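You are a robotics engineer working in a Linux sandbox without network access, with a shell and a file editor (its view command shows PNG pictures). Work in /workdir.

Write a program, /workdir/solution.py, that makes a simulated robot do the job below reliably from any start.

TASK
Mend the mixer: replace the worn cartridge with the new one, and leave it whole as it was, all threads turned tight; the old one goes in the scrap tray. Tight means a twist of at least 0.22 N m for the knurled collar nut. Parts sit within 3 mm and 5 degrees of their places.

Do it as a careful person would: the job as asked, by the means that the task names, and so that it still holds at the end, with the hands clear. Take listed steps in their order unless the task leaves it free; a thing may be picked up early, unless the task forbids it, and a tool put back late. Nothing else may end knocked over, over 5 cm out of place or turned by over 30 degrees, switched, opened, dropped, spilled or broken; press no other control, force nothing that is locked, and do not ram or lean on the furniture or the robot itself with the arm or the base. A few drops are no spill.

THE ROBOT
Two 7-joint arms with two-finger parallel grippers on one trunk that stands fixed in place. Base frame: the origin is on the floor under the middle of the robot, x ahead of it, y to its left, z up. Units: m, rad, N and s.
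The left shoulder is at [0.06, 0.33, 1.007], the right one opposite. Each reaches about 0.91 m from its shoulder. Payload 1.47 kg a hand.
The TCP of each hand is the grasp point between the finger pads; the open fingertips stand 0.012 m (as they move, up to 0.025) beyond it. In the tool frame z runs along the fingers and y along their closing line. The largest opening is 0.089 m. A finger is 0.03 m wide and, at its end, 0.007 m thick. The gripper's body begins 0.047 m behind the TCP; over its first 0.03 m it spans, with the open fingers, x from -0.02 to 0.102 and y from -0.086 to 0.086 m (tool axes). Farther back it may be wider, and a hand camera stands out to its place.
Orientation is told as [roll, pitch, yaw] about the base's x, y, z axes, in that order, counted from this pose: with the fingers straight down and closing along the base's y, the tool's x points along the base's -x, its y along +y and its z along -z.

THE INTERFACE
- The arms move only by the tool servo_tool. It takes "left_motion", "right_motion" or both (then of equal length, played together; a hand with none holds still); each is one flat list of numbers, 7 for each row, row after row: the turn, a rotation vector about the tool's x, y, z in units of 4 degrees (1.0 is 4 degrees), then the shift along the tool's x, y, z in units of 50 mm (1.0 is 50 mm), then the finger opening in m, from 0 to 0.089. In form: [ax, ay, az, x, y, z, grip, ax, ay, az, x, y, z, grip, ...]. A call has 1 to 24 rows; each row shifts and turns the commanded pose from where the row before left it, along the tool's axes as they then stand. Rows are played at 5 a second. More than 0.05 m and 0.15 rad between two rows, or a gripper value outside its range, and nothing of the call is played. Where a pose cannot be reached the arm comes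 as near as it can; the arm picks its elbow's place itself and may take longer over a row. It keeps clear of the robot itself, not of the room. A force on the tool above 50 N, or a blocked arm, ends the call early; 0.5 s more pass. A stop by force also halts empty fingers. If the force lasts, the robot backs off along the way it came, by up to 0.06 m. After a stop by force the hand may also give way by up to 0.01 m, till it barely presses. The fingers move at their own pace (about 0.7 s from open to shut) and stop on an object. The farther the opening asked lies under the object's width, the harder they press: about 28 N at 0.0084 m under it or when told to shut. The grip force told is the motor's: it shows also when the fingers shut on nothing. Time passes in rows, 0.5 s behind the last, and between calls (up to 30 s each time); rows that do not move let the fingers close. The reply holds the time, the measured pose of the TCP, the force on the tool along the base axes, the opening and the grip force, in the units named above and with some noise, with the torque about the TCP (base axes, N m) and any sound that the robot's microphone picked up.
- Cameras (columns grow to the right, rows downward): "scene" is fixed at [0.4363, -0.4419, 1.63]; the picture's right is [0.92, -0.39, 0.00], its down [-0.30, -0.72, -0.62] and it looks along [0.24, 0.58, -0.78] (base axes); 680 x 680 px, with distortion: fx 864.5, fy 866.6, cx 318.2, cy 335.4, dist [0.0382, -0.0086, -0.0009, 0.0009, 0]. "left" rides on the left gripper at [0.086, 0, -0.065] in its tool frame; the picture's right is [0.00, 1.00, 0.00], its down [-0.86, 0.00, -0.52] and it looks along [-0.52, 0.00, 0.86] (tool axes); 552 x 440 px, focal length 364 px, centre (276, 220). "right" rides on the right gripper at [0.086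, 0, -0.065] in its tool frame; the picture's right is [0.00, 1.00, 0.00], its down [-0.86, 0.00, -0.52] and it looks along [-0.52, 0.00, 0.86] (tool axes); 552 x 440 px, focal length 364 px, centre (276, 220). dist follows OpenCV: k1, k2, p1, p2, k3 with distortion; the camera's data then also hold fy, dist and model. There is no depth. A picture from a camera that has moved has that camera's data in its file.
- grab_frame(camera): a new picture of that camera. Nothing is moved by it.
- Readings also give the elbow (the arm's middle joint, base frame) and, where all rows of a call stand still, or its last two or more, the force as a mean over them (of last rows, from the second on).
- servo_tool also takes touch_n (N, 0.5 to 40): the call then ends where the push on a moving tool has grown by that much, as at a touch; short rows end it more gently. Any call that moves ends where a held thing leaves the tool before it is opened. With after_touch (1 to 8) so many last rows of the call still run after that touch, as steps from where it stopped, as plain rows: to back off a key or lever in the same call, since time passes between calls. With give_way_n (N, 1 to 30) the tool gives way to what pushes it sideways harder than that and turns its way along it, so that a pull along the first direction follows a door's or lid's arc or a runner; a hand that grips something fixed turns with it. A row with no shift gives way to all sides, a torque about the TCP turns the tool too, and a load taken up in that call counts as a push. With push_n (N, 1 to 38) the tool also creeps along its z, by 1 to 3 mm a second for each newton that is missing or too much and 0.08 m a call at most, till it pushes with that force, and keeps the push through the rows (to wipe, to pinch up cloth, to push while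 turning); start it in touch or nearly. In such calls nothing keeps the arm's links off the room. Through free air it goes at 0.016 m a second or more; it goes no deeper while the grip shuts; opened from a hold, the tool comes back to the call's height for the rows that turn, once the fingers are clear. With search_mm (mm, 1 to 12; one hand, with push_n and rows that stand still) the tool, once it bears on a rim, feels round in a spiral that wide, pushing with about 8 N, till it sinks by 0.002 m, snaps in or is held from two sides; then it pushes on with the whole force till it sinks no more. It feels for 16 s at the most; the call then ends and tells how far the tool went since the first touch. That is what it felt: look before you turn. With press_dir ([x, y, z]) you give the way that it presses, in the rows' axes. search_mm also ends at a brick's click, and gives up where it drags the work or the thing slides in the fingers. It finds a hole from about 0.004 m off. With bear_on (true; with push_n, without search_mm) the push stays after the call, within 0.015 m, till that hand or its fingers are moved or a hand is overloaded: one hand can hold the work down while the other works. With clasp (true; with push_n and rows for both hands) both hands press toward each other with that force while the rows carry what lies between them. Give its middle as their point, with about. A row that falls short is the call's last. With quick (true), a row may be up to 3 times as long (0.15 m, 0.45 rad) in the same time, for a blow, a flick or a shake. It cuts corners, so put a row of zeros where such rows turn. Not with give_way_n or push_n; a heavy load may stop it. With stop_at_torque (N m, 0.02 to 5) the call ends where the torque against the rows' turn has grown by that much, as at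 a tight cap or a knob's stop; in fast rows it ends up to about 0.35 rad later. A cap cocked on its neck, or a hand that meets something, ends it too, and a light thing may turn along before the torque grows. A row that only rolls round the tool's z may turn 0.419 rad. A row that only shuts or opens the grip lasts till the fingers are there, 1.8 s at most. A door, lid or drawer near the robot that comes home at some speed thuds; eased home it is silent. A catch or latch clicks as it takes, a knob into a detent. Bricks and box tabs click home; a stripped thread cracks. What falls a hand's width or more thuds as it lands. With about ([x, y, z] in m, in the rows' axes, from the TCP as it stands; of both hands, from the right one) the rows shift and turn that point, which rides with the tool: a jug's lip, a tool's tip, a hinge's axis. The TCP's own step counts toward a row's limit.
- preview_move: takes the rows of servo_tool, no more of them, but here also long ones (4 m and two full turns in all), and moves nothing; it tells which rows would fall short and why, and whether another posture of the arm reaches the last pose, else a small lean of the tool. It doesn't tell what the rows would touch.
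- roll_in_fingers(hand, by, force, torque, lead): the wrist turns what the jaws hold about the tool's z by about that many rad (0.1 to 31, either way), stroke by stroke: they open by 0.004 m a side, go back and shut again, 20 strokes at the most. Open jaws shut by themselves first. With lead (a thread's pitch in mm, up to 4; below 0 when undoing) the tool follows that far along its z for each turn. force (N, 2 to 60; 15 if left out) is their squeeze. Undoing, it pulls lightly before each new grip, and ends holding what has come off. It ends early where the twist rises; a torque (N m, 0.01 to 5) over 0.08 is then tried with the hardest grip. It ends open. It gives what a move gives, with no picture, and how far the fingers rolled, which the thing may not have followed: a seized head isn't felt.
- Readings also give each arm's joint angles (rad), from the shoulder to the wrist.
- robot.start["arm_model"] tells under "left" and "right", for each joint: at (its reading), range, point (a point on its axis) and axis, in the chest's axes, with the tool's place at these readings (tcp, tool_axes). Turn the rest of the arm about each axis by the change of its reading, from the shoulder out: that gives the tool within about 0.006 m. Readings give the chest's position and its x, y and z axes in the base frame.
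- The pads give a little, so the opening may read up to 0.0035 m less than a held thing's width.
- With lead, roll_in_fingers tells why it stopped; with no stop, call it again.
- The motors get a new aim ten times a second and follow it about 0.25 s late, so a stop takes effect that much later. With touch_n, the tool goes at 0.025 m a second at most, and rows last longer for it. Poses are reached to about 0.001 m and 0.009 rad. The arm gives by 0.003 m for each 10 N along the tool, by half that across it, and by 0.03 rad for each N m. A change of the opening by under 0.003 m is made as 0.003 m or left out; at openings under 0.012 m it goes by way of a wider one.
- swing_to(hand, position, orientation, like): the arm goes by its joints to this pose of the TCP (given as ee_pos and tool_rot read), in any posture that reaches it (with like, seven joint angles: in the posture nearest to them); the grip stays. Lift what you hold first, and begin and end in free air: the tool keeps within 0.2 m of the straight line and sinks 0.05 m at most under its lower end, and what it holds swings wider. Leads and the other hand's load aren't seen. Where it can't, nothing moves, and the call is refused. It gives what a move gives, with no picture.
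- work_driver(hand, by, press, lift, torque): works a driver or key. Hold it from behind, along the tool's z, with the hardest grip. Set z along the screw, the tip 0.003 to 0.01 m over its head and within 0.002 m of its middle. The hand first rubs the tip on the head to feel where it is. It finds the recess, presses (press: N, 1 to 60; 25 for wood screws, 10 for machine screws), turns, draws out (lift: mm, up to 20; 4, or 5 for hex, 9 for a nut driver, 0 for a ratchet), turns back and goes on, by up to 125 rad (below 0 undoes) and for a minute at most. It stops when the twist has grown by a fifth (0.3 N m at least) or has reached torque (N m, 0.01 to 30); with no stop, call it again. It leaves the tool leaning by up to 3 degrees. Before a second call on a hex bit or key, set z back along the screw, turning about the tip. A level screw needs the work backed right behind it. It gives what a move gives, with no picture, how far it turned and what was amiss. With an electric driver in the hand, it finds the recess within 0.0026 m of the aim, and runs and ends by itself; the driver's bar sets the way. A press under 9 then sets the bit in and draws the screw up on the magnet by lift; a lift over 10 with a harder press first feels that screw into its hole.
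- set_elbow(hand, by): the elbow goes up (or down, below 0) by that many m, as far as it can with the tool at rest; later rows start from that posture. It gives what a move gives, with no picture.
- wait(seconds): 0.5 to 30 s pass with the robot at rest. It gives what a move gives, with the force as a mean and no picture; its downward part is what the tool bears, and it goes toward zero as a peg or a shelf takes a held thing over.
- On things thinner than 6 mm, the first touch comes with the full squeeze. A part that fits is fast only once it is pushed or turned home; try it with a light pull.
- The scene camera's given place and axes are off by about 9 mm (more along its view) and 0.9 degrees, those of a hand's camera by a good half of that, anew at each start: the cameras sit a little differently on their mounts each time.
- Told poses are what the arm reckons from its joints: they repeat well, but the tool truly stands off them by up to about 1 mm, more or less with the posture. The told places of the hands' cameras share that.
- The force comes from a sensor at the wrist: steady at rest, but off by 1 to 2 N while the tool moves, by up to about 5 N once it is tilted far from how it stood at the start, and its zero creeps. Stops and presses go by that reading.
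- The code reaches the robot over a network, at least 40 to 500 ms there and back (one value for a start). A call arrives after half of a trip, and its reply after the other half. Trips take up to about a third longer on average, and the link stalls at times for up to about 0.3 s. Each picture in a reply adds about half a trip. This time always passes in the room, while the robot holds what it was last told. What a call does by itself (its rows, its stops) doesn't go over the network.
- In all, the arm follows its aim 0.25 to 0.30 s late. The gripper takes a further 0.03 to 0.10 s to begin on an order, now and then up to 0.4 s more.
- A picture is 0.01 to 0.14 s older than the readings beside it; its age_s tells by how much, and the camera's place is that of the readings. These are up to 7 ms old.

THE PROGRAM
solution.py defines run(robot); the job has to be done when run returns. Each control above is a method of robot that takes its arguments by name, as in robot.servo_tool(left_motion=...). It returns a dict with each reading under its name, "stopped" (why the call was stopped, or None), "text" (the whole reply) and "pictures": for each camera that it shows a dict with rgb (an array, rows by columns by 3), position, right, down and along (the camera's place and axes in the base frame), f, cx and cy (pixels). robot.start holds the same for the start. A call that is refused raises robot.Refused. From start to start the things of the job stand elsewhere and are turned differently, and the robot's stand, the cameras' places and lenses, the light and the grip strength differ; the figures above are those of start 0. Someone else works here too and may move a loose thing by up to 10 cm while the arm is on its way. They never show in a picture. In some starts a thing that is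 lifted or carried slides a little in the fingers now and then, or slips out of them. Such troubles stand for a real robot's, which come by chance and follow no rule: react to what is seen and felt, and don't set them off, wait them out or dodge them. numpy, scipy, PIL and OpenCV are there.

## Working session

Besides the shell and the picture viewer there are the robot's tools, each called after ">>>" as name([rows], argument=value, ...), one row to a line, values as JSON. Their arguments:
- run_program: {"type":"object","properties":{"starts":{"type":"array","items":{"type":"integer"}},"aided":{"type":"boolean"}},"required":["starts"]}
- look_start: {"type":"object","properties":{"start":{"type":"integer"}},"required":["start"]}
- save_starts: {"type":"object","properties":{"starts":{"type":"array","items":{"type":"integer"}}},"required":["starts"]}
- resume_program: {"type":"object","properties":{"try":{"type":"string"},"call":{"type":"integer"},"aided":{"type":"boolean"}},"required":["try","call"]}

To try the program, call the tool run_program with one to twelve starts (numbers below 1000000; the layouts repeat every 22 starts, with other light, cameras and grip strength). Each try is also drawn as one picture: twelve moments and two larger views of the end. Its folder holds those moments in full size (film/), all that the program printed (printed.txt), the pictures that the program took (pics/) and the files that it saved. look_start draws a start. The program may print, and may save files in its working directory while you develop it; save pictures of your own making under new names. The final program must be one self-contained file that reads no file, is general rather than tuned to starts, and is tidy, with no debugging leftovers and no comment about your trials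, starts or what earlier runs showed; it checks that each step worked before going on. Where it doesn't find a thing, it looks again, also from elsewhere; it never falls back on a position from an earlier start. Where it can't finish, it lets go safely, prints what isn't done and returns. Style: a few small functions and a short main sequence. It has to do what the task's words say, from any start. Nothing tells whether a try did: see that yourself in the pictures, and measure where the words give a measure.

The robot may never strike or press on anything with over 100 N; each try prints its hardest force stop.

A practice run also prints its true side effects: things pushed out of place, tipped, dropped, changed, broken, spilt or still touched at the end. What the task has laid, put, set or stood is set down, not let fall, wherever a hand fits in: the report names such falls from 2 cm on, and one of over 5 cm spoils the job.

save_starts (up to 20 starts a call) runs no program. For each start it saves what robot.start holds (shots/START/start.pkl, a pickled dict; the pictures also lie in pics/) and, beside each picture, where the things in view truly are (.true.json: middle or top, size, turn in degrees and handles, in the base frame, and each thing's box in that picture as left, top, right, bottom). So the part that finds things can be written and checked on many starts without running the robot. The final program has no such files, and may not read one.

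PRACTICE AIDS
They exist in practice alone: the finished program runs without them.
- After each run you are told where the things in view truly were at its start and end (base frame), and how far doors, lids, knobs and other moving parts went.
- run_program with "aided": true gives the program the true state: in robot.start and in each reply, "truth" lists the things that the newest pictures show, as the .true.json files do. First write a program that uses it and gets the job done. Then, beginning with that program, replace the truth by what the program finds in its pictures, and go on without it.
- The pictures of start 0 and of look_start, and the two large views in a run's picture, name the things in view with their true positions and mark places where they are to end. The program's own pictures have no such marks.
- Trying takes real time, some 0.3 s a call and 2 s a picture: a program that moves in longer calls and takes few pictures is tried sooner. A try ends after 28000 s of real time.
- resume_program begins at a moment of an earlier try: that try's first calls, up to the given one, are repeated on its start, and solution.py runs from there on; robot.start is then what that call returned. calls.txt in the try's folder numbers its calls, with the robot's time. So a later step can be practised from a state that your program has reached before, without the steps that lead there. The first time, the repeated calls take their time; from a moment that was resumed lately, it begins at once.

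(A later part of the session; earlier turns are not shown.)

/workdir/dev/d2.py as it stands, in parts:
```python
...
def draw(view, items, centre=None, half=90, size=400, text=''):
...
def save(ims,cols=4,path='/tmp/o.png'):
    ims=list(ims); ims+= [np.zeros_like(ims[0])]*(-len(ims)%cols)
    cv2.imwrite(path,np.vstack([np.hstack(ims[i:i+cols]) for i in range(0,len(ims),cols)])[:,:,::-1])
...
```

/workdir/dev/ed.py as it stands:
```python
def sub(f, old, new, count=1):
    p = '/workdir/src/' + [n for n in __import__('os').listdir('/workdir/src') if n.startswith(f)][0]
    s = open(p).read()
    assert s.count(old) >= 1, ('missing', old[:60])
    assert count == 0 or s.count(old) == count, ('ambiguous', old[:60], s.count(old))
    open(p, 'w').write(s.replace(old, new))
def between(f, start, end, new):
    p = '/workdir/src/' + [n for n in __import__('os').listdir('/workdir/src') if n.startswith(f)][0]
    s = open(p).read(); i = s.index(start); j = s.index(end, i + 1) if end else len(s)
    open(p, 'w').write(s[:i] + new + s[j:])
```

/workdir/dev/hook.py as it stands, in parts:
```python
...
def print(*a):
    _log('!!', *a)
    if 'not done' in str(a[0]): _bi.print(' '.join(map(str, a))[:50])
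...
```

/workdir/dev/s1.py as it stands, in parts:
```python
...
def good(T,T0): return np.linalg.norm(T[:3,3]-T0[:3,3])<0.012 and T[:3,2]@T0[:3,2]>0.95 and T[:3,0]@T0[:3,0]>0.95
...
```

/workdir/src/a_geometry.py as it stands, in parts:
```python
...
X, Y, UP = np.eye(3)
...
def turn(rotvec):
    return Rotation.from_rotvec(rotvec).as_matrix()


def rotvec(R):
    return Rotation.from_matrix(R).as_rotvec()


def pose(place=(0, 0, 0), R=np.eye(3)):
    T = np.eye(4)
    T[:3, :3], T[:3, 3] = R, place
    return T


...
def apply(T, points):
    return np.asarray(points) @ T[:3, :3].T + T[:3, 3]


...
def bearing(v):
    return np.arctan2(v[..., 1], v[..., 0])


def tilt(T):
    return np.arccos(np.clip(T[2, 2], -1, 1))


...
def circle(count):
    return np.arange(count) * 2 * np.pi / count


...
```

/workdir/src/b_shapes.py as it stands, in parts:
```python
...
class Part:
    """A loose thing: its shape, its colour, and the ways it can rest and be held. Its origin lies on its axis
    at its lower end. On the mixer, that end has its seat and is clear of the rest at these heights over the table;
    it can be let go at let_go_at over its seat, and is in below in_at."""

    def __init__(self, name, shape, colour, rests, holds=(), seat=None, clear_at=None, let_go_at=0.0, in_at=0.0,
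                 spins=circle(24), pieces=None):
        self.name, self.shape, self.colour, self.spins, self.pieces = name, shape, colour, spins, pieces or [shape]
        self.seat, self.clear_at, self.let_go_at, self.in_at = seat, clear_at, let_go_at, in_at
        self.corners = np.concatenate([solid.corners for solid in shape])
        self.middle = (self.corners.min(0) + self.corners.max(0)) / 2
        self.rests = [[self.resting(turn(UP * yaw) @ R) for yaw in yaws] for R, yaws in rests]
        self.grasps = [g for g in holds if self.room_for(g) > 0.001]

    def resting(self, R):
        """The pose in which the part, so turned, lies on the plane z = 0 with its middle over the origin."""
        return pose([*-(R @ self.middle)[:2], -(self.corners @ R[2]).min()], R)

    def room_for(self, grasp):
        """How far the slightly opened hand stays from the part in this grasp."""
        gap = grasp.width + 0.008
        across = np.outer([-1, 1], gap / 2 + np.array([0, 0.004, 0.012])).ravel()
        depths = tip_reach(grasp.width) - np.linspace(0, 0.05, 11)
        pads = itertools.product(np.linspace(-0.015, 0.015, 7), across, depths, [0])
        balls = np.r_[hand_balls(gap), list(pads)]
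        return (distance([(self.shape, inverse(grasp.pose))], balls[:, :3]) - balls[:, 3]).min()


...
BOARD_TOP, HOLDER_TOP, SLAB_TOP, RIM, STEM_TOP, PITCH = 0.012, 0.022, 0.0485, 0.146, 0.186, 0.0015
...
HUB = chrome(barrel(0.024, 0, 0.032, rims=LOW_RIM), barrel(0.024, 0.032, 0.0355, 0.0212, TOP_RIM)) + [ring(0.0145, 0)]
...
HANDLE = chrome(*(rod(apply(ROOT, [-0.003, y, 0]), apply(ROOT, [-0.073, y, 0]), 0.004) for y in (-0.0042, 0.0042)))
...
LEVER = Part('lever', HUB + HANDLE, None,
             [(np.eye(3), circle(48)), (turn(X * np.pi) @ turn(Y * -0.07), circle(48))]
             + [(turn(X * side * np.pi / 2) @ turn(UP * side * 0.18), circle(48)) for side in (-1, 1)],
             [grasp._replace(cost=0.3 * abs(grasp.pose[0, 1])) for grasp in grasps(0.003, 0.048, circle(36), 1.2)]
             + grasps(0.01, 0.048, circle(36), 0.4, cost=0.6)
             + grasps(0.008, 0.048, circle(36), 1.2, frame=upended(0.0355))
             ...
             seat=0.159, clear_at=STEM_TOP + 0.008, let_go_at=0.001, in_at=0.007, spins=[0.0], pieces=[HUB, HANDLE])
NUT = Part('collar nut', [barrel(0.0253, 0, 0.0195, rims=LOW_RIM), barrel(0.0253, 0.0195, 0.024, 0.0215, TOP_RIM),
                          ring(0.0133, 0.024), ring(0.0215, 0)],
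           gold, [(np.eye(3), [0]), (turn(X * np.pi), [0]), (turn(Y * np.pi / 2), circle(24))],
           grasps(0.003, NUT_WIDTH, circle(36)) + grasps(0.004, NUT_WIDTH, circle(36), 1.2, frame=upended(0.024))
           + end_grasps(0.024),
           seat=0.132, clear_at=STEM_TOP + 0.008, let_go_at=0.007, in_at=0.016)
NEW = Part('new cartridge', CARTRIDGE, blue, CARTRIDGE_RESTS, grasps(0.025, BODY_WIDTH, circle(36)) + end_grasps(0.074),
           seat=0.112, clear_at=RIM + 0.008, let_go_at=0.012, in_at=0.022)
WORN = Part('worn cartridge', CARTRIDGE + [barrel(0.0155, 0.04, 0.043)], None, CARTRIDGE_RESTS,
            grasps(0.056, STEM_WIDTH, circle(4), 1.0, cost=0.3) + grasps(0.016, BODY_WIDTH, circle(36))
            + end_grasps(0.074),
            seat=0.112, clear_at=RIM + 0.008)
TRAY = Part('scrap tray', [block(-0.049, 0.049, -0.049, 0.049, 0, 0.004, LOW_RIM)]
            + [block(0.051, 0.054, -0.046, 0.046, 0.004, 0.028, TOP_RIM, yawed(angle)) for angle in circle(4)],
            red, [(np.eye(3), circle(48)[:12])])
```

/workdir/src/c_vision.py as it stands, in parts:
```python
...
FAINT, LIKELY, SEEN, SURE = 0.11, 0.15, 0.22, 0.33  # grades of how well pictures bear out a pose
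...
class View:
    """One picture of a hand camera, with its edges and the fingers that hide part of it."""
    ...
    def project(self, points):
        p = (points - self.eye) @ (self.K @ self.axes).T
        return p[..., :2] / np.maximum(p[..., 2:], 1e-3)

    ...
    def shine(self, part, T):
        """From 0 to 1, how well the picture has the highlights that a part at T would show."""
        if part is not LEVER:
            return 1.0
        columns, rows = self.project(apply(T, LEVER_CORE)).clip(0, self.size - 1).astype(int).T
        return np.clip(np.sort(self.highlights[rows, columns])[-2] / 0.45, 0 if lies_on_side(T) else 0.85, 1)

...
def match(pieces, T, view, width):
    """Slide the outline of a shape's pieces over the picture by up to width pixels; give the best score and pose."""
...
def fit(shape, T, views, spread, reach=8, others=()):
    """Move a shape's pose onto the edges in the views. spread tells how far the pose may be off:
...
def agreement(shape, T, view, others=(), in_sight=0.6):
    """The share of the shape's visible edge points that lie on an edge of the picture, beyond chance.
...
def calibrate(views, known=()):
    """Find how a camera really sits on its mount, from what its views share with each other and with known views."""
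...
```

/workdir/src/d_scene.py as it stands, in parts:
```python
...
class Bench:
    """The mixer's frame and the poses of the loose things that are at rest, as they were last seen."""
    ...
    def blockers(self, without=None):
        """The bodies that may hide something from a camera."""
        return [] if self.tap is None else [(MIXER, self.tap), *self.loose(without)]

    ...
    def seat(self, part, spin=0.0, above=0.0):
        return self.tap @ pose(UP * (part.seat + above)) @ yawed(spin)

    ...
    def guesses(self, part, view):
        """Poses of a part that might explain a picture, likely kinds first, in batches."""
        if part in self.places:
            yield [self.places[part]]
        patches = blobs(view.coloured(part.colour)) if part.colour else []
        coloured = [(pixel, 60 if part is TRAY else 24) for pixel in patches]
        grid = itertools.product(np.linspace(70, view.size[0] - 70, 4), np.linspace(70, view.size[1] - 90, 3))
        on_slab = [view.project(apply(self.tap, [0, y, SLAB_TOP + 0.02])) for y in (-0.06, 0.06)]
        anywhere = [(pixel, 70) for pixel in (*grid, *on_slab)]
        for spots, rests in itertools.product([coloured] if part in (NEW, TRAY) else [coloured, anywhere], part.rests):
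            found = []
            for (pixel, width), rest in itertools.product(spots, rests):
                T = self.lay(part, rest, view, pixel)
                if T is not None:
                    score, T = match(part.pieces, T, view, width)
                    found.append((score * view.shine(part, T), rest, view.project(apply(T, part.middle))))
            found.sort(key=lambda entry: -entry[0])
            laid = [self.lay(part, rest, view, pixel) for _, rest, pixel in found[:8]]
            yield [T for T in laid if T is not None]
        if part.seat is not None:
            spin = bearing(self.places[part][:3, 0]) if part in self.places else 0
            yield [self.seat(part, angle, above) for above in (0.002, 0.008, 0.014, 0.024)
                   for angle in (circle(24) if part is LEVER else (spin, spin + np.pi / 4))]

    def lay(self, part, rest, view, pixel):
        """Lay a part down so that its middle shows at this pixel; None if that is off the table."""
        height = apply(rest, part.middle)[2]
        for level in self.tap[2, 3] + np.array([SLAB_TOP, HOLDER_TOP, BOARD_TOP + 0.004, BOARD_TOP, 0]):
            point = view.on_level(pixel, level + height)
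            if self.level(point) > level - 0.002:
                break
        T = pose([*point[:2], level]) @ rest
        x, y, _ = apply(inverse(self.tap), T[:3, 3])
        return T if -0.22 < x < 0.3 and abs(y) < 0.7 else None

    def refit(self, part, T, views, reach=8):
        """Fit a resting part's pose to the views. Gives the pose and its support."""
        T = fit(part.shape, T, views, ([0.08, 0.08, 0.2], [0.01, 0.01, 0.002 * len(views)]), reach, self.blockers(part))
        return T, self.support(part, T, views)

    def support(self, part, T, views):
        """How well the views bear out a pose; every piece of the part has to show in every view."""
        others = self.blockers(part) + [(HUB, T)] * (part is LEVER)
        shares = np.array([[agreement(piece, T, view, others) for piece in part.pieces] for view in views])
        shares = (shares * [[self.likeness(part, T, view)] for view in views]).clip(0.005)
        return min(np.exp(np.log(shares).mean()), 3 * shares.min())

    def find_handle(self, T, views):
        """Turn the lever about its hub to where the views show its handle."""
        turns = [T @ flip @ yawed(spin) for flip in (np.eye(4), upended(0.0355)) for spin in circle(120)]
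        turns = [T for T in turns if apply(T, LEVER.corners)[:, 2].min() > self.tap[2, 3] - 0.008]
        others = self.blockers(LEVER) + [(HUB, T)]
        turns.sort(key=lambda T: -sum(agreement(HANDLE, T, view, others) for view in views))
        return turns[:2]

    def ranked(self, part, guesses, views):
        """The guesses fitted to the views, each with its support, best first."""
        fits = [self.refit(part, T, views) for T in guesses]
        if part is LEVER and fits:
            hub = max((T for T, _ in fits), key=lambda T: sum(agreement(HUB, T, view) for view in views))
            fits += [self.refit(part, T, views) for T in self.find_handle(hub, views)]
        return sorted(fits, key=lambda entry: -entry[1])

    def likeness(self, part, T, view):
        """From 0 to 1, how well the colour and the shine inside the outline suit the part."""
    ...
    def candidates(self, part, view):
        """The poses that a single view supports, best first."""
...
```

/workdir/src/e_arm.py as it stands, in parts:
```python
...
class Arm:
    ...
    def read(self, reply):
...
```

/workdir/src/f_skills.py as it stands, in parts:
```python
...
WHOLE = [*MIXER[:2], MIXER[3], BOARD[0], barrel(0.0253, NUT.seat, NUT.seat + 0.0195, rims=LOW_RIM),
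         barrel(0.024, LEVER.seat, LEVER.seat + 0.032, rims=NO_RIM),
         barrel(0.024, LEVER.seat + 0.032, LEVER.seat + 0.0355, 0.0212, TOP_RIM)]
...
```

>>> run_program(starts=[1003,5218,17744,40291,88012,123457,250066,391875,507330,660429,814151,999983])

```text
start 1003: the program ran to its end; ended at 1023 s after 655 calls; force stops 0; side effects: none; picture: runs/054_start1003/film.png
truly, at the start (base frame, m): new cartridge middle [0.578, 0.287, 0.777], turned -109.0 degrees; knurled collar nut middle [0.68, 0.07, 0.884], turned -90.0 degrees; tap lever middle [0.644, 0.07, 0.921], turned -90.0 degrees; scrap tray inside top [0.755, -0.162, 0.756], turned -90.0 degrees
truly, at the end (base frame, m): knurled collar nut middle [0.68, 0.07, 0.885], turned 1.0 degrees; tap lever middle [0.644, 0.069, 0.921], turned -88.0 degrees; worn cartridge middle [0.758, -0.162, 0.793], turned -90.0 degrees; scrap tray inside top [0.755, -0.162, 0.756], turned -90.0 degrees
the collar nut slipped out of the fingers
the lever does not sit as it did
the mixer is mended

start 5218: the program ran to its end; ended at 772 s after 472 calls; force stops 0; side effects: none; picture: runs/054_start5218/film.png
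truly, at the start (base frame, m): new cartridge middle [0.561, 0.371, 0.757], turned 94.0 degrees; knurled collar nut middle [0.68, 0.12, 0.884], turned -90.0 degrees; tap lever middle [0.644, 0.12, 0.921], turned -90.0 degrees; scrap tray inside top [0.755, -0.112, 0.756], turned -90.0 degrees
truly, at the end (base frame, m): knurled collar nut middle [0.681, 0.12, 0.885], turned 173.0 degrees; tap lever middle [0.645, 0.119, 0.921], turned -89.0 degrees; worn cartridge middle [0.756, -0.112, 0.793], turned -120.0 degrees
the mixer is mended

start 17744: the program ran to its end; ended at 754 s after 488 calls; force stops 0; side effects: none; picture: runs/054_start17744/film.png
truly, at the start (base frame, m): new cartridge middle [0.729, 0.241, 0.789], turned 138.0 degrees; knurled collar nut middle [0.68, 0.07, 0.884], turned -90.0 degrees; tap lever middle [0.644, 0.07, 0.921], turned -90.0 degrees; scrap tray inside top [0.755, -0.162, 0.756], turned -90.0 degrees
truly, at the end (base frame, m): knurled collar nut middle [0.68, 0.07, 0.885], turned 178.0 degrees; tap lever middle [0.645, 0.072, 0.921], turned -93.0 degrees; worn cartridge middle [0.757, -0.163, 0.793], turned -105.0 degrees; scrap tray inside top [0.755, -0.162, 0.756], turned -90.0 degrees
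the lever does not sit as it did
the mixer is mended

start 40291: the program ran to its end; ended at 806 s after 483 calls; force stops 0; side effects: none; picture: runs/054_start40291/film.png
truly, at the start (base frame, m): new cartridge middle [0.585, 0.43, 0.777], turned -129.0 degrees; knurled collar nut middle [0.68, 0.17, 0.884], turned -90.0 degrees; tap lever middle [0.644, 0.17, 0.921], turned -90.0 degrees; scrap tray inside top [0.755, -0.062, 0.756], turned -90.0 degrees
truly, at the end (base frame, m): knurled collar nut middle [0.681, 0.17, 0.885], turned 170.0 degrees; tap lever middle [0.645, 0.172, 0.921], turned -92.0 degrees; worn cartridge middle [0.755, -0.062, 0.793], turned -30.0 degrees; scrap tray inside top [0.755, -0.062, 0.756], turned -90.0 degrees
the mixer is mended

start 88012: the program ran to its end; ended at 805 s after 470 calls; force stops 0; side effects: none; picture: runs/054_start88012/film.png
truly, at the start (base frame, m): new cartridge middle [0.729, 0.241, 0.789], turned 138.0 degrees; knurled collar nut middle [0.68, 0.07, 0.884], turned -90.0 degrees; tap lever middle [0.644, 0.07, 0.921], turned -90.0 degrees; scrap tray inside top [0.755, -0.162, 0.756], turned -90.0 degrees
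truly, at the end (base frame, m): knurled collar nut middle [0.68, 0.07, 0.885], turned 173.0 degrees; tap lever middle [0.644, 0.07, 0.921], turned -90.0 degrees
the mixer is mended

start 123457: the program ran to its end; ended at 844 s after 475 calls; force stops 0; side effects: none; picture: runs/054_start123457/film.png
truly, at the start (base frame, m): new cartridge middle [0.578, 0.28, 0.777], turned -140.0 degrees; knurled collar nut middle [0.68, 0.17, 0.884], turned -90.0 degrees; tap lever middle [0.644, 0.17, 0.921], turned -90.0 degrees; scrap tray inside top [0.755, -0.062, 0.756], turned -90.0 degrees
truly, at the end (base frame, m): knurled collar nut middle [0.68, 0.17, 0.885], turned 171.0 degrees; tap lever middle [0.644, 0.17, 0.921], turned -89.0 degrees; worn cartridge middle [0.755, -0.061, 0.793], turned -30.0 degrees; scrap tray inside top [0.755, -0.062, 0.756], turned -90.0 degrees
the mixer is mended

start 250066: the program ran to its end; ended at 4597 s after 1310 calls; force stops 0; side effects: none; picture: runs/054_start250066/film.png
truly, at the start (base frame, m): new cartridge middle [0.643, 0.214, 0.789], turned 135.0 degrees; knurled collar nut middle [0.68, 0.07, 0.884], turned -90.0 degrees; tap lever middle [0.644, 0.07, 0.921], turned -90.0 degrees; scrap tray inside top [0.755, -0.162, 0.756], turned -90.0 degrees; mixer tap middle [0.68, 0.026, 0.819], turned -90.0 degrees
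truly, at the end (base frame, m): tap lever middle [0.607, 0.104, 0.786], turned -59.0 degrees
the lever slipped out of the fingers
the new cartridge is nowhere to be seen
the new cartridge slipped out of the fingers
there is no clear way for the arm
the lever is nowhere to be seen
the lever is nowhere to be seen
the lever is nowhere to be seen
the lever is nowhere to be seen
the lever cannot be taken as it lies
the lever is nowhere to be seen
the lever is nowhere to be seen
the lever is nowhere to be seen
not done: refitting the lever

start 391875: the program ran to its end; ended at 777 s after 460 calls; force stops 0; side effects: none; picture: runs/054_start391875/film.png
truly, at the start (base frame, m): new cartridge middle [0.569, 0.224, 0.777], turned 163.0 degrees; knurled collar nut middle [0.68, 0.07, 0.884], turned -90.0 degrees; tap lever middle [0.644, 0.07, 0.921], turned -90.0 degrees; scrap tray inside top [0.755, -0.162, 0.756], turned -90.0 degrees
truly, at the end (base frame, m): knurled collar nut middle [0.68, 0.07, 0.885], turned 174.0 degrees; tap lever middle [0.644, 0.071, 0.921], turned -91.0 degrees; worn cartridge middle [0.756, -0.161, 0.793], turned -90.0 degrees; scrap tray inside top [0.755, -0.162, 0.756], turned -90.0 degrees
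the mixer is mended

start 507330: the program ran to its end; ended at 767 s after 499 calls; force stops 0; side effects: none; picture: runs/054_start507330/film.png
truly, at the start (base frame, m): new cartridge middle [0.672, 0.337, 0.789], turned -8.0 degrees; knurled collar nut middle [0.68, 0.17, 0.884], turned -90.0 degrees; tap lever middle [0.644, 0.17, 0.921], turned -90.0 degrees; scrap tray inside top [0.755, -0.062, 0.756], turned -90.0 degrees; mixer tap middle [0.68, 0.126, 0.819], turned -90.0 degrees
truly, at the end (base frame, m): knurled collar nut middle [0.681, 0.17, 0.885], turned 171.0 degrees; tap lever middle [0.645, 0.17, 0.921], turned -91.0 degrees; worn cartridge middle [0.756, -0.063, 0.793], turned -30.0 degrees; scrap tray inside top [0.755, -0.062, 0.756], turned -90.0 degrees
the mixer is mended

start 660429: the program ran to its end; ended at 960 s after 600 calls; force stops 0; side effects: none; picture: runs/054_start660429/film.png
truly, at the start (base frame, m): new cartridge middle [0.569, 0.224, 0.777], turned 163.0 degrees; knurled collar nut middle [0.68, 0.07, 0.884], turned -90.0 degrees; tap lever middle [0.644, 0.07, 0.921], turned -90.0 degrees; scrap tray inside top [0.755, -0.162, 0.756], turned -90.0 degrees
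truly, at the end (base frame, m): knurled collar nut middle [0.68, 0.07, 0.885], turned 57.0 degrees; tap lever middle [0.644, 0.07, 0.921], turned -89.0 degrees; worn cartridge middle [0.759, -0.163, 0.793], turned -90.0 degrees; scrap tray inside top [0.755, -0.162, 0.756], turned -90.0 degrees
the mixer is mended

start 814151: the program ran to its end; ended at 1138 s after 627 calls; force stops 0; side effects: none; picture: runs/054_start814151/film.png
truly, at the start (base frame, m): new cartridge middle [0.561, 0.283, 0.757], turned -93.0 degrees; knurled collar nut middle [0.68, 0.07, 0.884], turned -90.0 degrees; tap lever middle [0.644, 0.07, 0.921], turned -90.0 degrees; scrap tray inside top [0.755, -0.162, 0.756], turned -90.0 degrees
truly, at the end (base frame, m): knurled collar nut middle [0.68, 0.07, 0.885], turned -3.0 degrees; tap lever middle [0.645, 0.069, 0.921], turned -89.0 degrees; worn cartridge middle [0.757, -0.163, 0.793], turned -90.0 degrees; scrap tray inside top [0.755, -0.162, 0.756], turned -90.0 degrees
the fingers closed to 0 mm instead of 51 mm
the mixer is mended

start 999983: the program ran to its end; ended at 948 s after 621 calls; force stops 0; side effects: none; picture: runs/054_start999983/film.png
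truly, at the start (base frame, m): new cartridge middle [0.718, 0.207, 0.789], turned 62.0 degrees; knurled collar nut middle [0.68, 0.07, 0.884], turned -90.0 degrees; tap lever middle [0.644, 0.07, 0.921], turned -90.0 degrees; scrap tray inside top [0.755, -0.162, 0.756], turned -90.0 degrees; mixer tap middle [0.68, 0.026, 0.819], turned -90.0 degrees
truly, at the end (base frame, m): knurled collar nut middle [0.68, 0.07, 0.885], turned 0.0 degrees; tap lever middle [0.645, 0.068, 0.921], turned -88.0 degrees; worn cartridge middle [0.758, -0.164, 0.793], turned -90.0 degrees; scrap tray inside top [0.755, -0.162, 0.756], turned -90.0 degrees
the mixer is mended
```

View /workdir/runs/054_start250066/film.png

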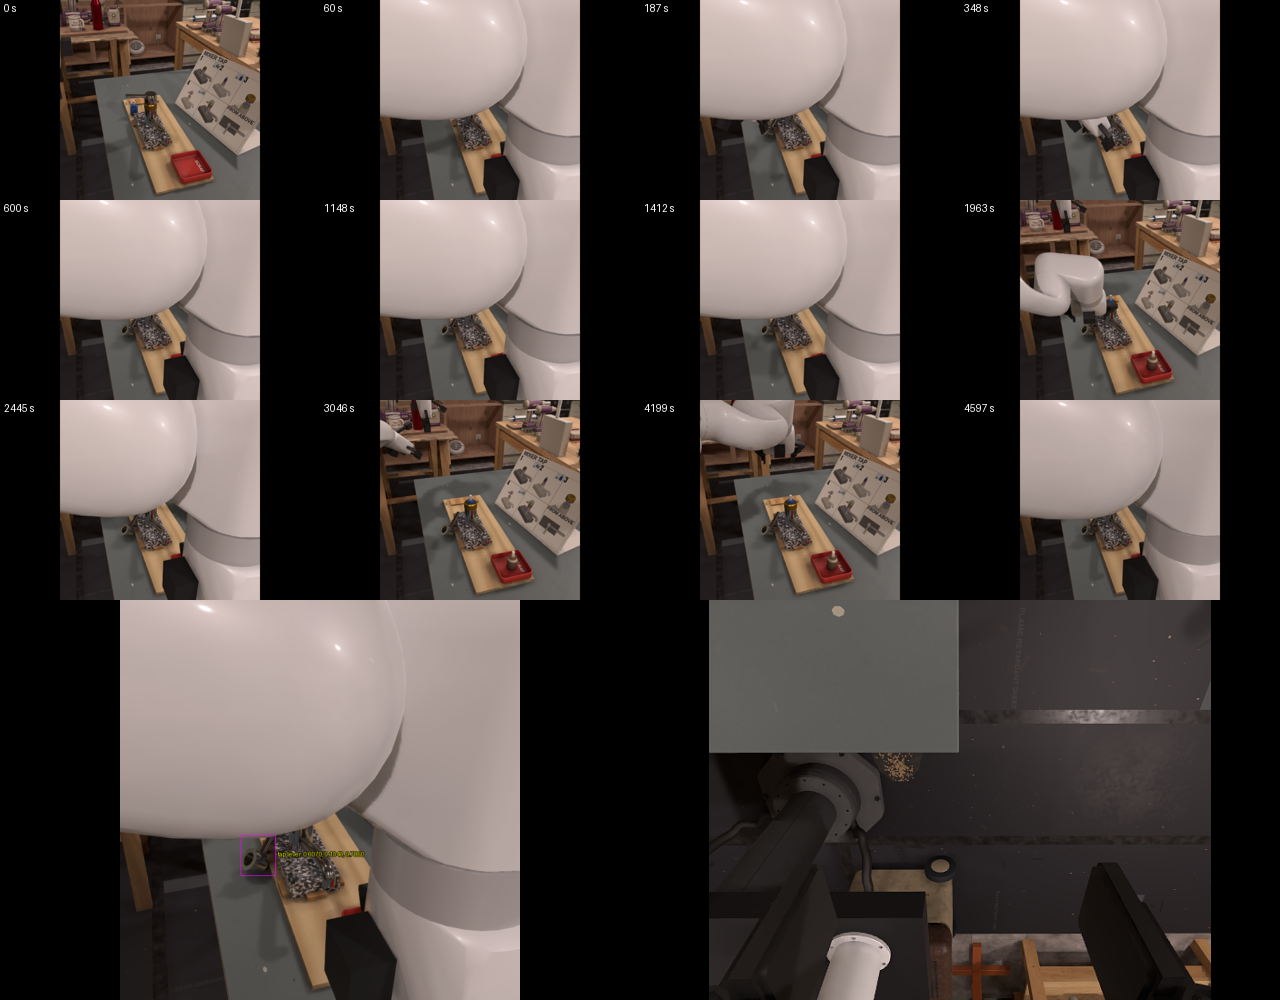

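```bash
cd /workdir; ls runs/054_start250066/pics | grep -c png; ls runs/054_start250066/pics | grep png | sed 's/.png//; s/_left/l/; s/_right/r/' | sort -n | head -90 | tr '\n' ' '; cat dev/d2.py
```

```text
297
000_scene 000l 000r 008l 012l 017l 021l 025l 029l 032l 036l 040l 074l 078l 083l 088l 092l 096l 101l 105l 108l 112l 117l 122l 127l 130l 135l 139l 143l 148l 151l 155l 159l 163l 167l 171l 174l 179l 182l 186l 190l 194l 198l 202l 205l 208l 212l 288l 293l 300l 308r 311r 314r 317r 321r 342r 354r 358r 371r 375r 378r 392r 396r 400r 410l 413l 416l 433l 436l 440l 454l 458l 462l 468l 471l 501l 504l 507l 520l 524l 528l 648l 652l 655l 659l 662l 667l 670l 673l 676l import sys,os,pickle,time,glob
for f in sorted(glob.glob('/workdir/src/[a-g]_*.py')): exec(compile(open(f).read(),os.path.basename(f),'exec'))
np.set_printoptions(precision=4, suppress=True, linewidth=200)
PARTS={p.name:p for p in (LEVER,NUT,NEW,WORN,TRAY)}
KEY={'lever': 'tap lever', 'collar nut': 'knurled collar nut', 'new cartridge': 'new cartridge', 'worn cartridge': 'worn cartridge', 'scrap tray': 'scrap tray'}
def shots(run):
    d=sorted(glob.glob(f'/workdir/runs/*{run}'))[-1]
    return pickle.load(open(d+'/shots.pkl','rb'))[1]
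def view_of(s,mount=None):
    return View(s,s['mount'] if mount is None else mount,[(fingers(s['gap']),pose(s['tcp'],s['R']))])
def bench_of(s):
    b=Bench(1.007); b.tap=s['tap']; b.places={PARTS[k]:v for k,v in s['places'].items()}; return b
def tr(s,part):
    return ([t for t in s['truth'] if t['name']==KEY[part.name]]+[None])[0]
def draw(view, items, centre=None, half=90, size=400, text=''):
    if centre is None: c=view.size/2; half=view.size[0]/2
    else: c = view.project(np.asarray(centre)) if len(centre)==3 else centre
    zoom=size/2/half
    A = np.array([[zoom, 0, zoom * (half - c[0])], [0, zoom, zoom * (half - c[1])]])
    im = cv2.warpAffine(view.rgb, A, (size,) * 2, flags=cv2.INTER_CUBIC if zoom>1 else cv2.INTER_AREA)
    for model, T in items:
        _, px, n = view.outline(model, T)
        for p in px @ A[:, :2].T + A[:, 2]:
            x,y=int(round(p[0])), int(round(p[1]))
            if 0<=x<size and 0<=y<size: im[y,x]=(0,255,0)
            if zoom>1.5: cv2.circle(im, (x,y), 1, (0, 255, 0), -1)
    cv2.putText(im,text,(3,14),0,0.45,(255,255,0),1)
    return im
def save(ims,cols=4,path='/tmp/o.png'):
    ims=list(ims); ims+= [np.zeros_like(ims[0])]*(-len(ims)%cols)
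    cv2.imwrite(path,np.vstack([np.hstack(ims[i:i+cols]) for i in range(0,len(ims),cols)])[:,:,::-1])
class FakeRobot:
    def __init__(s):
        s.start=pickle.load(open(sorted(glob.glob('/workdir/shots/*/start.pkl'))[0],'rb'))
def arm_of(s,bench=None):
    a=Arm(FakeRobot(),s['side'],bench or bench_of(s)); a.T=pose(s['tcp'],s['R']); a.gap=s['gap']; a.mount=s['mount']; a.roll=float(posture(a.shoulder,a.T)[1])
    if s['hold']: a.hold=Hold(PARTS[s['hold'][0]],*s['hold'][1:])
    return a
def fk(q,side='left',_st=[]):
    if not _st: _st.append(FakeRobot().start)
    st=_st[0]; m=st['arm_model'][side]; T=np.eye(4)
    for a,p,ax,at in zip(q,m['point'],m['axis'],m['at']):
        T=T@pose(p,turn(np.array(ax)*(a-at)))@pose(-np.array(p))
    return pose(st['chest position'])@T@pose(m['tcp'],np.array(m['tool_axes']).T)
```

```bash
cd /workdir; cat > /tmp/v1.py <<'E'
exec(open('/workdir/dev/d2.py').read())
import json
from PIL import Image
def load(run):
    out=[]
    for f in sorted(glob.glob(f'/workdir/runs/{run}/pics/*.png'),key=lambda f:int(os.path.basename(f).split('_')[0])):
        if 'scene' in f: continue
        j=json.load(open(f[:-4]+'.json')); j=j.get('camera',j); j['rgb']=np.array(Image.open(f).convert('RGB')); j['name']=os.path.basename(f)[:-4]; out.append(j)
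    return out
P=load('054_start250066')
if __name__=='__main__':
    print({k:v for k,v in P[20].items() if k!='rgb'})
    c=np.array([0.607,0.104,0.786]); ims=[]
    for p in P[11:]:
        v=View(p,np.zeros(6),[]); u=v.project(c); d=np.linalg.norm(v.eye-c)
        if np.all(u>60) and np.all(u<v.size-60) and d<0.3 and (c-v.eye)@v.axes[2]>0: ims.append(draw(v,[],c,half=0.085*364/d,size=300,text=p['name']))
    print(len(ims)); save(ims[::max(1,len(ims)//12)][:12],4)
E
python3 /tmp/v1.py
```

```text
{'position': [0.4318, 0.0424, 0.8948], 'right': [-0.3383, 0.941, 0.0035], 'down': [0.4756, 0.1678, 0.8636], 'along': [0.812, 0.2938, -0.5042], 'f': 364.5, 'cx': 276.0, 'cy': 220.0, 'age_s': 0.045, 'name': '112_left'}
74
```

View /tmp/o.png

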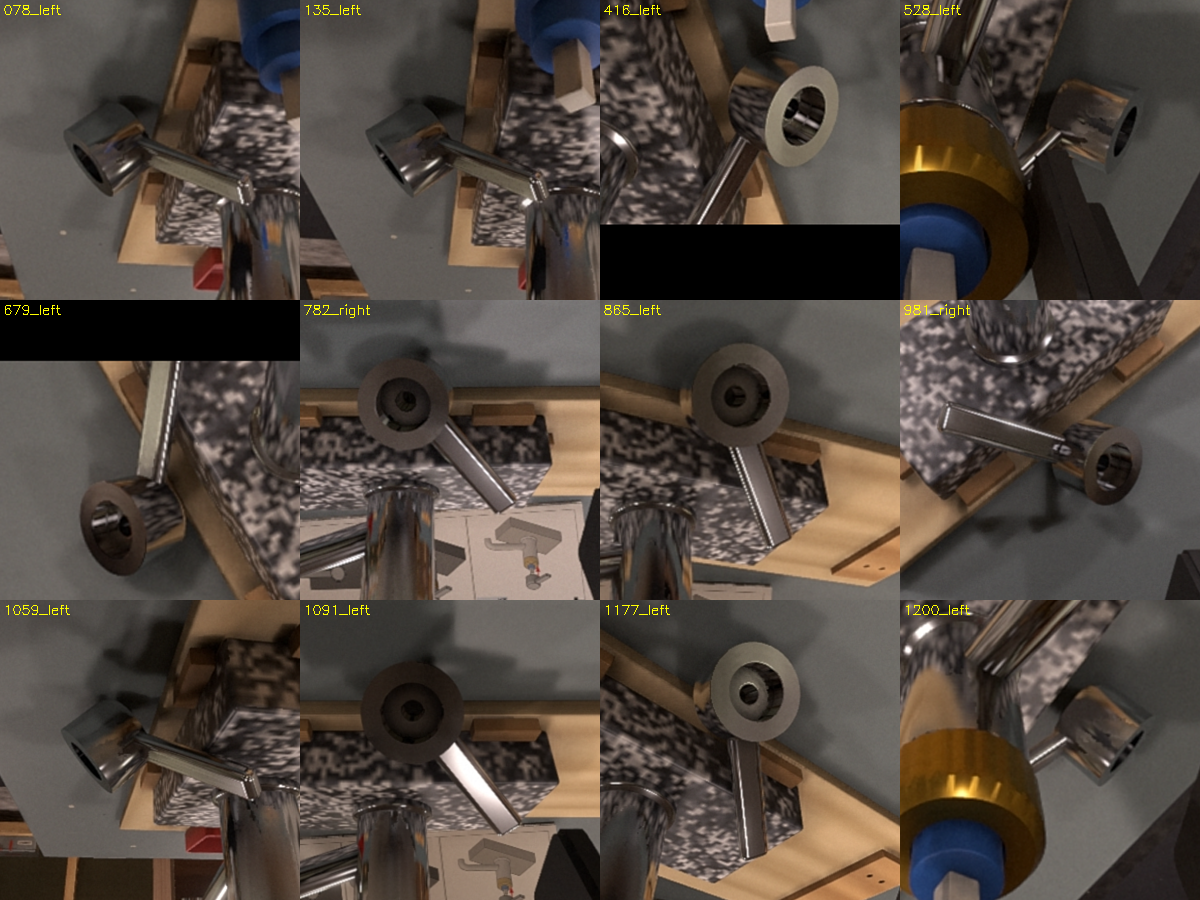

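```bash
cd /workdir; export OMP_NUM_THREADS=1 OPENBLAS_NUM_THREADS=1; cp -r src src_v6; cp /tmp/v1.py dev/pics.py; cat > dev/q1.py <<'E'
__name__='x'; exec(open('/workdir/dev/pics.py').read())
L=[p for p in P if 'left' in p['name']][1:]
mount=calibrate([View(p,np.zeros(6),[]) for p in L[:9]])
b=Bench(1.007); b.tap=pose([0.68,0.07,0.74]); b.places={NUT:b.seat(NUT),WORN:b.seat(WORN)}
T=b.tap
vs=[View(p,mount,[]) for p in L[:9]]
for r in (16,8): T=fit(WHOLE,T,vs,([1e-4,1e-4,.05],.02),r)
print(mount,T[:3,3]); b.tap=T; b.places={}
c=np.array([0.607,0.104,0.786]); good=[]
for p in L[9:]:
    v=View(p,mount,[]); u=v.project(c); d=np.linalg.norm(v.eye-c)
    if np.all(u>50) and np.all(u<v.size-50) and d<0.4 and (c-v.eye)@v.axes[2]>0: good.append(p)
print([p['name'][:-5] for p in good])
vs=[View(p,mount,[]) for p in good if p['name'] in('078_left','416_left','679_left','865_left','1091_left')]
best=[]
for t in np.radians([110,125,140]):
  for h in circle(16):
    R=turn(UP*h)@turn(Y*t); T=pose(np.array([0.592,0.085,0.768])-R@[0,0,.018],R)
    for r in (24,12): T=fit(HUB,T,vs,(0.3,0.02),r)
    best.append((sum(agreement(HUB,T,v) for v in vs),T))
T=max(best,key=lambda e:e[0])[1]; T,s=b.ranked(LEVER,b.find_handle(T,vs),vs)[0]
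print(s,apply(T,LEVER.middle),np.degrees(tilt(T)),T[:3,:3].round(2).tolist(),[round(b.support(LEVER,T,[v]),2) for v in vs])
pickle.dump((mount,b.tap,T,good),open('/tmp/prop.pkl','wb'))
for p in good[:8]:
    v=View(p,mount,[]); t=time.time(); C=b.candidates(LEVER,v)
    print(p['name'],'true sup %.2f'%b.refit(LEVER,T,[v])[1],[(round(np.linalg.norm(apply(k,LEVER.middle)-apply(T,LEVER.middle))*1000),round(np.degrees(np.linalg.norm(rotvec(k[:3,:3].T@T[:3,:3]))))) for k in C],round(time.time()-t))
E
python3 dev/q1.py
```

```text
[-0.0092  0.0038 -0.0051  0.0018 -0.003   0.0078] [0.6802 0.0716 0.7389]
['074', '078', '083', '088', '096', '101', '105', '108', '112', '127', '130', '135', '410', '413', '433', '436', '440', '458', '462', '468', '471', '524', '528', '648', '652', '655', '659', '662', '667', '670', '673', '676', '679', '684', '688', '691', '703', '859', '862', '865', '868', '872', '876', '879', '883', '886', '1055', '1059', '1062', '1065', '1068', '1072', '1077', '1080', '1088', '1091', '1168', '1171', '1174', '1177', '1180', '1184', '1188', '1191', '1194', '1197', '1200', '1204', '1207']
0.0607437300787626 [0.606  0.1064 0.7862] 132.118429994731 [[-0.47, -0.49, 0.73], [-0.63, 0.77, 0.11], [-0.62, -0.41, -0.67]] [np.float64(0.06), np.float64(0.36), np.float64(0.36), np.float64(0.46)]
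074_left true sup 0.15 [(414, 71), (478, 128), (48, 140), (393, 177)] 9
078_left true sup 0.01 [(295, 154), (291, 148), (170, 120), (69, 166)] 7
083_left true sup 0.25 [(29, 55), (269, 166), (30, 50), (267, 152)] 8
088_left true sup 0.24 [(332, 144), (331, 143), (332, 145), (375, 77)] 8
096_left true sup 0.49 [(72, 144), (37, 84), (56, 82), (65, 143)] 7
101_left true sup 0.04 [(278, 154), (290, 116), (290, 118), (54, 139)] 8
105_left true sup 0.09 [(54, 170), (54, 171), (15, 157), (48, 139)] 7
108_left true sup 0.37 [(179, 112), (162, 60), (194, 86), (157, 135)] 8
```

```bash
cd /workdir; export OMP_NUM_THREADS=1 OPENBLAS_NUM_THREADS=1; cat > dev/q2.py <<'E'
exec(open('/workdir/dev/d2.py').read())
mount,tap,T,good=pickle.load(open('/tmp/prop.pkl','rb'))
b=Bench(1.007); b.tap=tap
V=[View(p,mount,[]) for p in good]
for _ in range(2): T=fit(LEVER.shape,T,V[::2],(0.1,0.01),5,b.blockers())
pickle.dump((mount,tap,T,good),open('/tmp/prop.pkl','wb'))
print(apply(T,LEVER.middle),np.degrees(tilt(T)))
o=b.blockers()+[(HUB,T)]; ims=[]
for p,v in zip(good,V):
    a=[agreement(k,T,v,o) for k in (HUB,HANDLE)]; l=b.likeness(LEVER,T,v)
    print(p['name'][:-5],'%d/%d/%d'%(a[0]*100,a[1]*100,l*100),end='  ')
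    if p['name'][:-5] in ('074','078','101','105','083','648','652','655'): c=apply(T,LEVER.middle); ims.append(draw(v,[(LEVER.shape,T)],c,half=0.065*364/np.linalg.norm(v.eye-c),size=300,text=p['name']))
save(ims)
E
python3 dev/q2.py
```

```text
[0.6063 0.106  0.7856] 132.59562558079207
074 49/-23/85  078 35/0/100  083 36/0/85  088 27/3/85  096 40/8/85  101 26/-11/85  105 25/-16/85  108 25/-4/85  112 38/-10/85  127 21/-7/100  130 46/-15/85  135 23/1/100  410 57/21/85  413 50/-7/87  433 62/21/85  436 52/3/95  440 59/21/100  458 13/1/85  462 23/-9/85  468 32/5/85  471 31/4/100  524 30/11/100  528 21/-4/100  648 34/16/93  652 54/35/100  655 46/40/100  659 53/23/85  662 41/40/85  667 44/14/100  670 47/40/85  673 27/4/100  676 51/31/85  679 36/29/100  684 50/-23/100  688 47/14/100  691 17/13/88  703 31/24/87  859 32/17/90  862 54/37/100  865 52/34/85  868 35/23/85  872 42/7/85  876 50/39/85  879 30/-7/96  883 62/27/100  886 54/29/85  1055 37/16/92  1059 26/2/100  1062 45/39/85  1065 26/10/100  1068 45/23/100  1072 49/17/85  1077 59/24/100  1080 50/31/85  1088 34/29/87  1091 54/28/100  1168 33/13/85  1171 52/37/85  1174 31/22/100  1177 67/23/85  1180 61/33/88  1184 47/-12/100  1188 47/33/85  1191 44/13/100  1194 39/7/96  1197 6/10/100  1200 18/0/100  1204 32/7/97  1207 49/30/85  
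```

View /tmp/o.png

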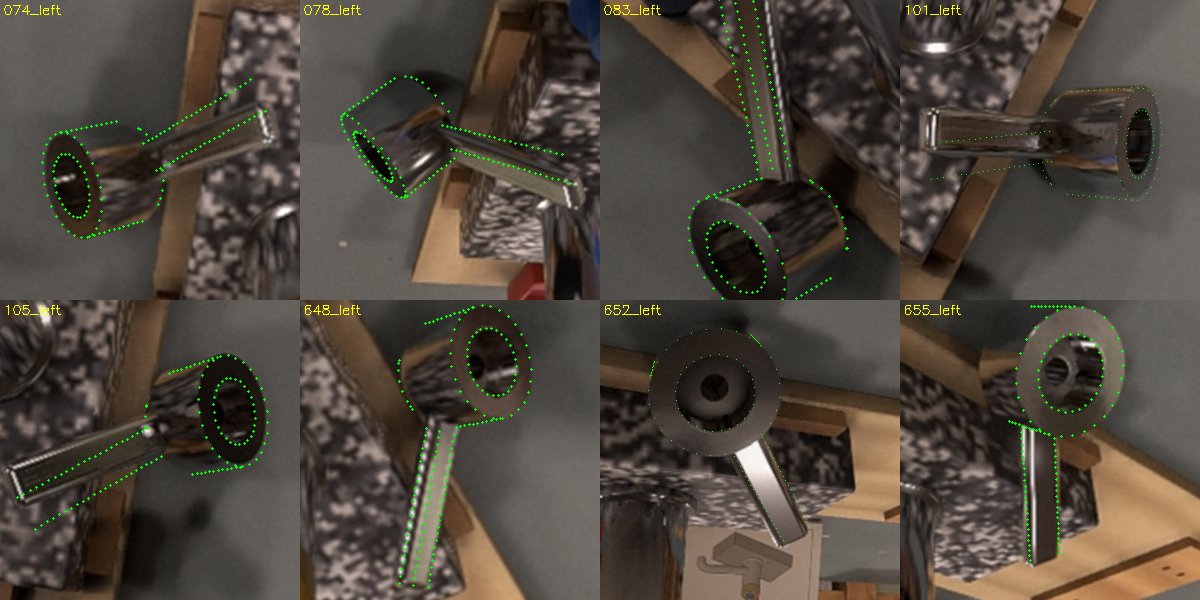

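```bash
cd /workdir; export OMP_NUM_THREADS=1 OPENBLAS_NUM_THREADS=1; cat > /tmp/t2.py <<'E'
exec(open('/workdir/dev/ed.py').read())
sub('b', '''        self.grasps = [g for g in holds if self.room_for(g) > 0.001]
''', '''        self.props = [self.resting(turn(UP * yaw) @ turn(Y * lean)) for lean in np.radians([30, 50, 70, 110, 130, 150])
                      for yaw in circle(int(20 * np.sin(lean)))]
        self.grasps = [g for g in holds if self.room_for(g) > 0.001]
''')
sub('b', '''    """A loose thing: its shape, its colour, and the ways it can rest and be held. Its origin lies on its axis
    at its lower end. On the mixer, that end has its seat and is clear of the rest at these heights over the table;
    it can be let go at let_go_at over its seat, and is in below in_at."""
''', '''    """A loose thing: its shape, its colour, and the ways it can rest, be propped up and be held. Its origin lies on
    its axis at its lower end. On the mixer, that end has its seat and is clear of the rest at these heights over
    the table; it can be let go at let_go_at over its seat, and is in below in_at."""
''')
sub('b', "NUT = Part('collar nut',", "BARE_HUB = Part('hub', HUB, None, [])\nNUT = Part('collar nut',")
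between('d', "        for spots, rests in itertools.product([coloured]", "    def lay(self", '''        for spots, rests in itertools.product([coloured] if part in (NEW, TRAY) else [coloured, anywhere], part.rests):
            yield self.matches(part, rests, spots, view)
        if part.seat is None:
            return
        spin = bearing(self.places[part][:3, 0]) if part in self.places else 0
        yield [self.seat(part, angle, above) for above in (0.002, 0.008, 0.014, 0.024)
               for angle in (circle(24) if part is LEVER else (spin, spin + np.pi / 4))]
        if part is LEVER:
            hubs = [self.refit(BARE_HUB, T, [view]) for T in self.matches(BARE_HUB, BARE_HUB.props, anywhere, view)]
            hubs.sort(key=lambda entry: -entry[1])
            yield [T for hub, support in hubs[:2] if support > LIKELY for T in self.find_handle(hub, [view])]
        else:
            yield self.matches(part, part.props, coloured if part.colour else anywhere, view)

    def matches(self, part, rests, spots, view):
        """The poses in which a part, resting in one of these ways round one of these spots, best matches a picture."""
        found = []
        for (pixel, width), rest in itertools.product(spots, rests):
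            T = self.lay(part, rest, view, pixel)
            if T is not None:
                score, T = match(part.pieces, T, view, width)
                found.append((score * view.shine(part, T), rest, view.project(apply(T, part.middle))))
        found.sort(key=lambda entry: -entry[0])
        laid = [self.lay(part, rest, view, pixel) for _, rest, pixel in found[:8]]
        return [T for T in laid if T is not None]

''')
E
python3 /tmp/t2.py; cat > dev/q3.py <<'E'
exec(open('/workdir/dev/d2.py').read())
mount,tap,T,good=pickle.load(open('/tmp/prop.pkl','rb'))
b=Bench(1.007); b.tap=tap
V=[View(p,mount,[]) for p in good]
num=[int(p['name'][:-5]) for p in good]
E=[v for v,n in zip(V,num) if n<200]
Te=b.ranked(LEVER,b.find_handle(T,E[:6]),E[:6])[0][0]
k=int(sys.argv[1]); ok=0
for p,v,n in list(zip(good,V,num))[k::4]:
    if 200<n<600: continue
    t0=time.time(); t=Te if n<200 else T
    C=b.candidates(LEVER,v)
    e=[(round(np.linalg.norm(apply(c,LEVER.middle)-apply(t,LEVER.middle))*1000),round(np.degrees(np.linalg.norm(rotvec(c[:3,:3].T@t[:3,:3]))))) for c in C]
    r=[i for i,(a,g) in enumerate(e) if a<25 and g<25]
    print(n,'s%.2f'%b.refit(LEVER,t,[v])[1],'rank',r[:1],e[r[0]] if r else '','%.0fs'%(time.time()-t0),end=' | ')
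print()
E
python3 dev/q3.py 0 & python3 dev/q3.py 1; wait
```

```text
78 s0.21 rank []  9s | 101 s0.44 rank []  9s | 127 s0.27 rank []  10s | 655 s0.48 rank []  9s | 670 s0.43 rank [0] (3, 2) 9s | 684 s0.46 rank []  9s | 859 s0.30 rank [0] (2, 2) 10s | 872 s0.30 rank []  8s | 886 s0.38 rank [0] (3, 7) 9s | 1065 s0.23 rank []  9s | 1080 s0.40 rank []  9s | 1171 s0.43 rank []  9s | 1184 s0.46 rank []  8s | 1197 s0.01 rank []  10s | 
74 s0.52 rank [0] (2, 1) 10s | 96 s0.44 rank []  9s | 112 s0.51 rank []  9s | 652 s0.45 rank []  9s | 667 s0.29 rank []  10s | 679 s0.39 rank [0] (0, 3) 9s | 703 s0.37 rank []  8s | 868 s0.29 rank [0] (3, 3) 10s | 883 s0.47 rank []  9s | 1062 s0.42 rank [0] (2, 2) 9s | 1077 s0.41 rank []  8s | 1168 s0.23 rank []  9s | 1180 s0.41 rank [0] (2, 2) 9s | 1194 s0.25 rank []  5s | 1207 s0.47 rank [0] (2, 3) 9s | 
```

```bash
cd /workdir; export OMP_NUM_THREADS=1 OPENBLAS_NUM_THREADS=1; cat > dev/q4.py <<'E'
exec(open('/workdir/dev/d2.py').read())
mount,tap,T,good=pickle.load(open('/tmp/prop.pkl','rb'))
b=Bench(1.007); b.tap=tap
k=int(sys.argv[1]); H=BARE_HUB
for p in good[k::4]:
    n=int(p['name'][:-5])
    if 200<n<600: continue
    view=View(p,mount,[])
    grid = itertools.product(np.linspace(70, view.size[0] - 70, 4), np.linspace(70, view.size[1] - 90, 3))
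    on_slab = [view.project(apply(b.tap, [0, y, SLAB_TOP + 0.02])) for y in (-0.06, 0.06)]
    spots = [(pixel, 70) for pixel in (*grid, *on_slab)]
    found=[]
    for (pixel,width),rest in itertools.product(spots,H.props):
        G=b.lay(H,rest,view,pixel)
        if G is not None: found.append(match(H.pieces,G,view,width))
    found.sort(key=lambda e:-e[0]); c=view.project(apply(T,H.middle))
    r=[i for i,(s,G) in enumerate(found) if np.linalg.norm(view.project(apply(G,H.middle))-c)<12 and G[:3,2]@T[:3,2]>0.93]
    if not r: print(n,'none',end=' | '); continue
    G=found[r[0]][1]; G2=b.lay(H,pose([0,0,0],G[:3,:3])@pose() if 0 else H.resting(G[:3,:3]),view,view.project(apply(G,H.middle)))
    F,s=b.refit(H,G2,[view])
    print(n,'r',r[0],'%.2f/%.2f'%(found[r[0]][0],found[0][0]),'dz%d'%((apply(G2,H.middle)-apply(T,H.middle))[2]*1000),'s%.2f a%d'%(s,np.degrees(np.arccos(F[:3,2]@T[:3,2]))),end=' | ')
print()
E
python3 dev/q4.py 0 & python3 dev/q4.py 1; wait
```

```text
78 r 200 0.31/0.47 dz0 s0.40 a1 | 101 r 37 0.35/0.52 dz0 s0.54 a0 | 127 none | 655 r 37 0.34/0.42 dz0 s0.52 a1 | 670 r 3 0.43/0.48 dz0 s0.53 a0 | 684 r 336 0.26/0.41 dz0 s0.54 a0 | 859 r 5 0.44/0.46 dz0 s0.34 a1 | 872 r 225 0.29/0.50 dz0 s0.46 a0 | 886 r 0 0.58/0.58 dz0 s0.53 a3 | 1065 r 159 0.32/0.48 dz0 s0.34 a1 | 1080 r 0 0.54/0.54 dz0 s0.55 a10 | 1171 r 431 0.25/0.43 dz0 s0.54 a0 | 1184 none | 1197 none | 
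74 r 0 0.56/0.56 dz0 s0.51 a1 | 96 r 12 0.38/0.45 dz0 s0.48 a1 | 112 r 96 0.33/0.45 dz0 s0.56 a2 | 652 r 17 0.38/0.44 dz-2 s0.56 a1 | 667 r 6 0.44/0.56 dz0 s0.50 a0 | 679 r 2 0.43/0.44 dz0 s0.46 a1 | 703 r 11 0.39/0.44 dz0 s0.35 a0 | 868 r 3 0.43/0.45 dz0 s0.33 a0 | 883 r 0 0.51/0.51 dz0 s0.61 a1 | 1062 r 0 0.53/0.53 dz0 s0.48 a0 | 1077 r 0 0.55/0.55 dz0 s0.65 a1 | 1168 r 15 0.37/0.42 dz0 s0.34 a1 | 1180 r 0 0.56/0.56 dz0 s0.66 a0 | 1194 r 3 0.42/0.49 dz0 s0.42 a1 | 1207 r 4 0.40/0.45 dz0 s0.52 a4 | 
```

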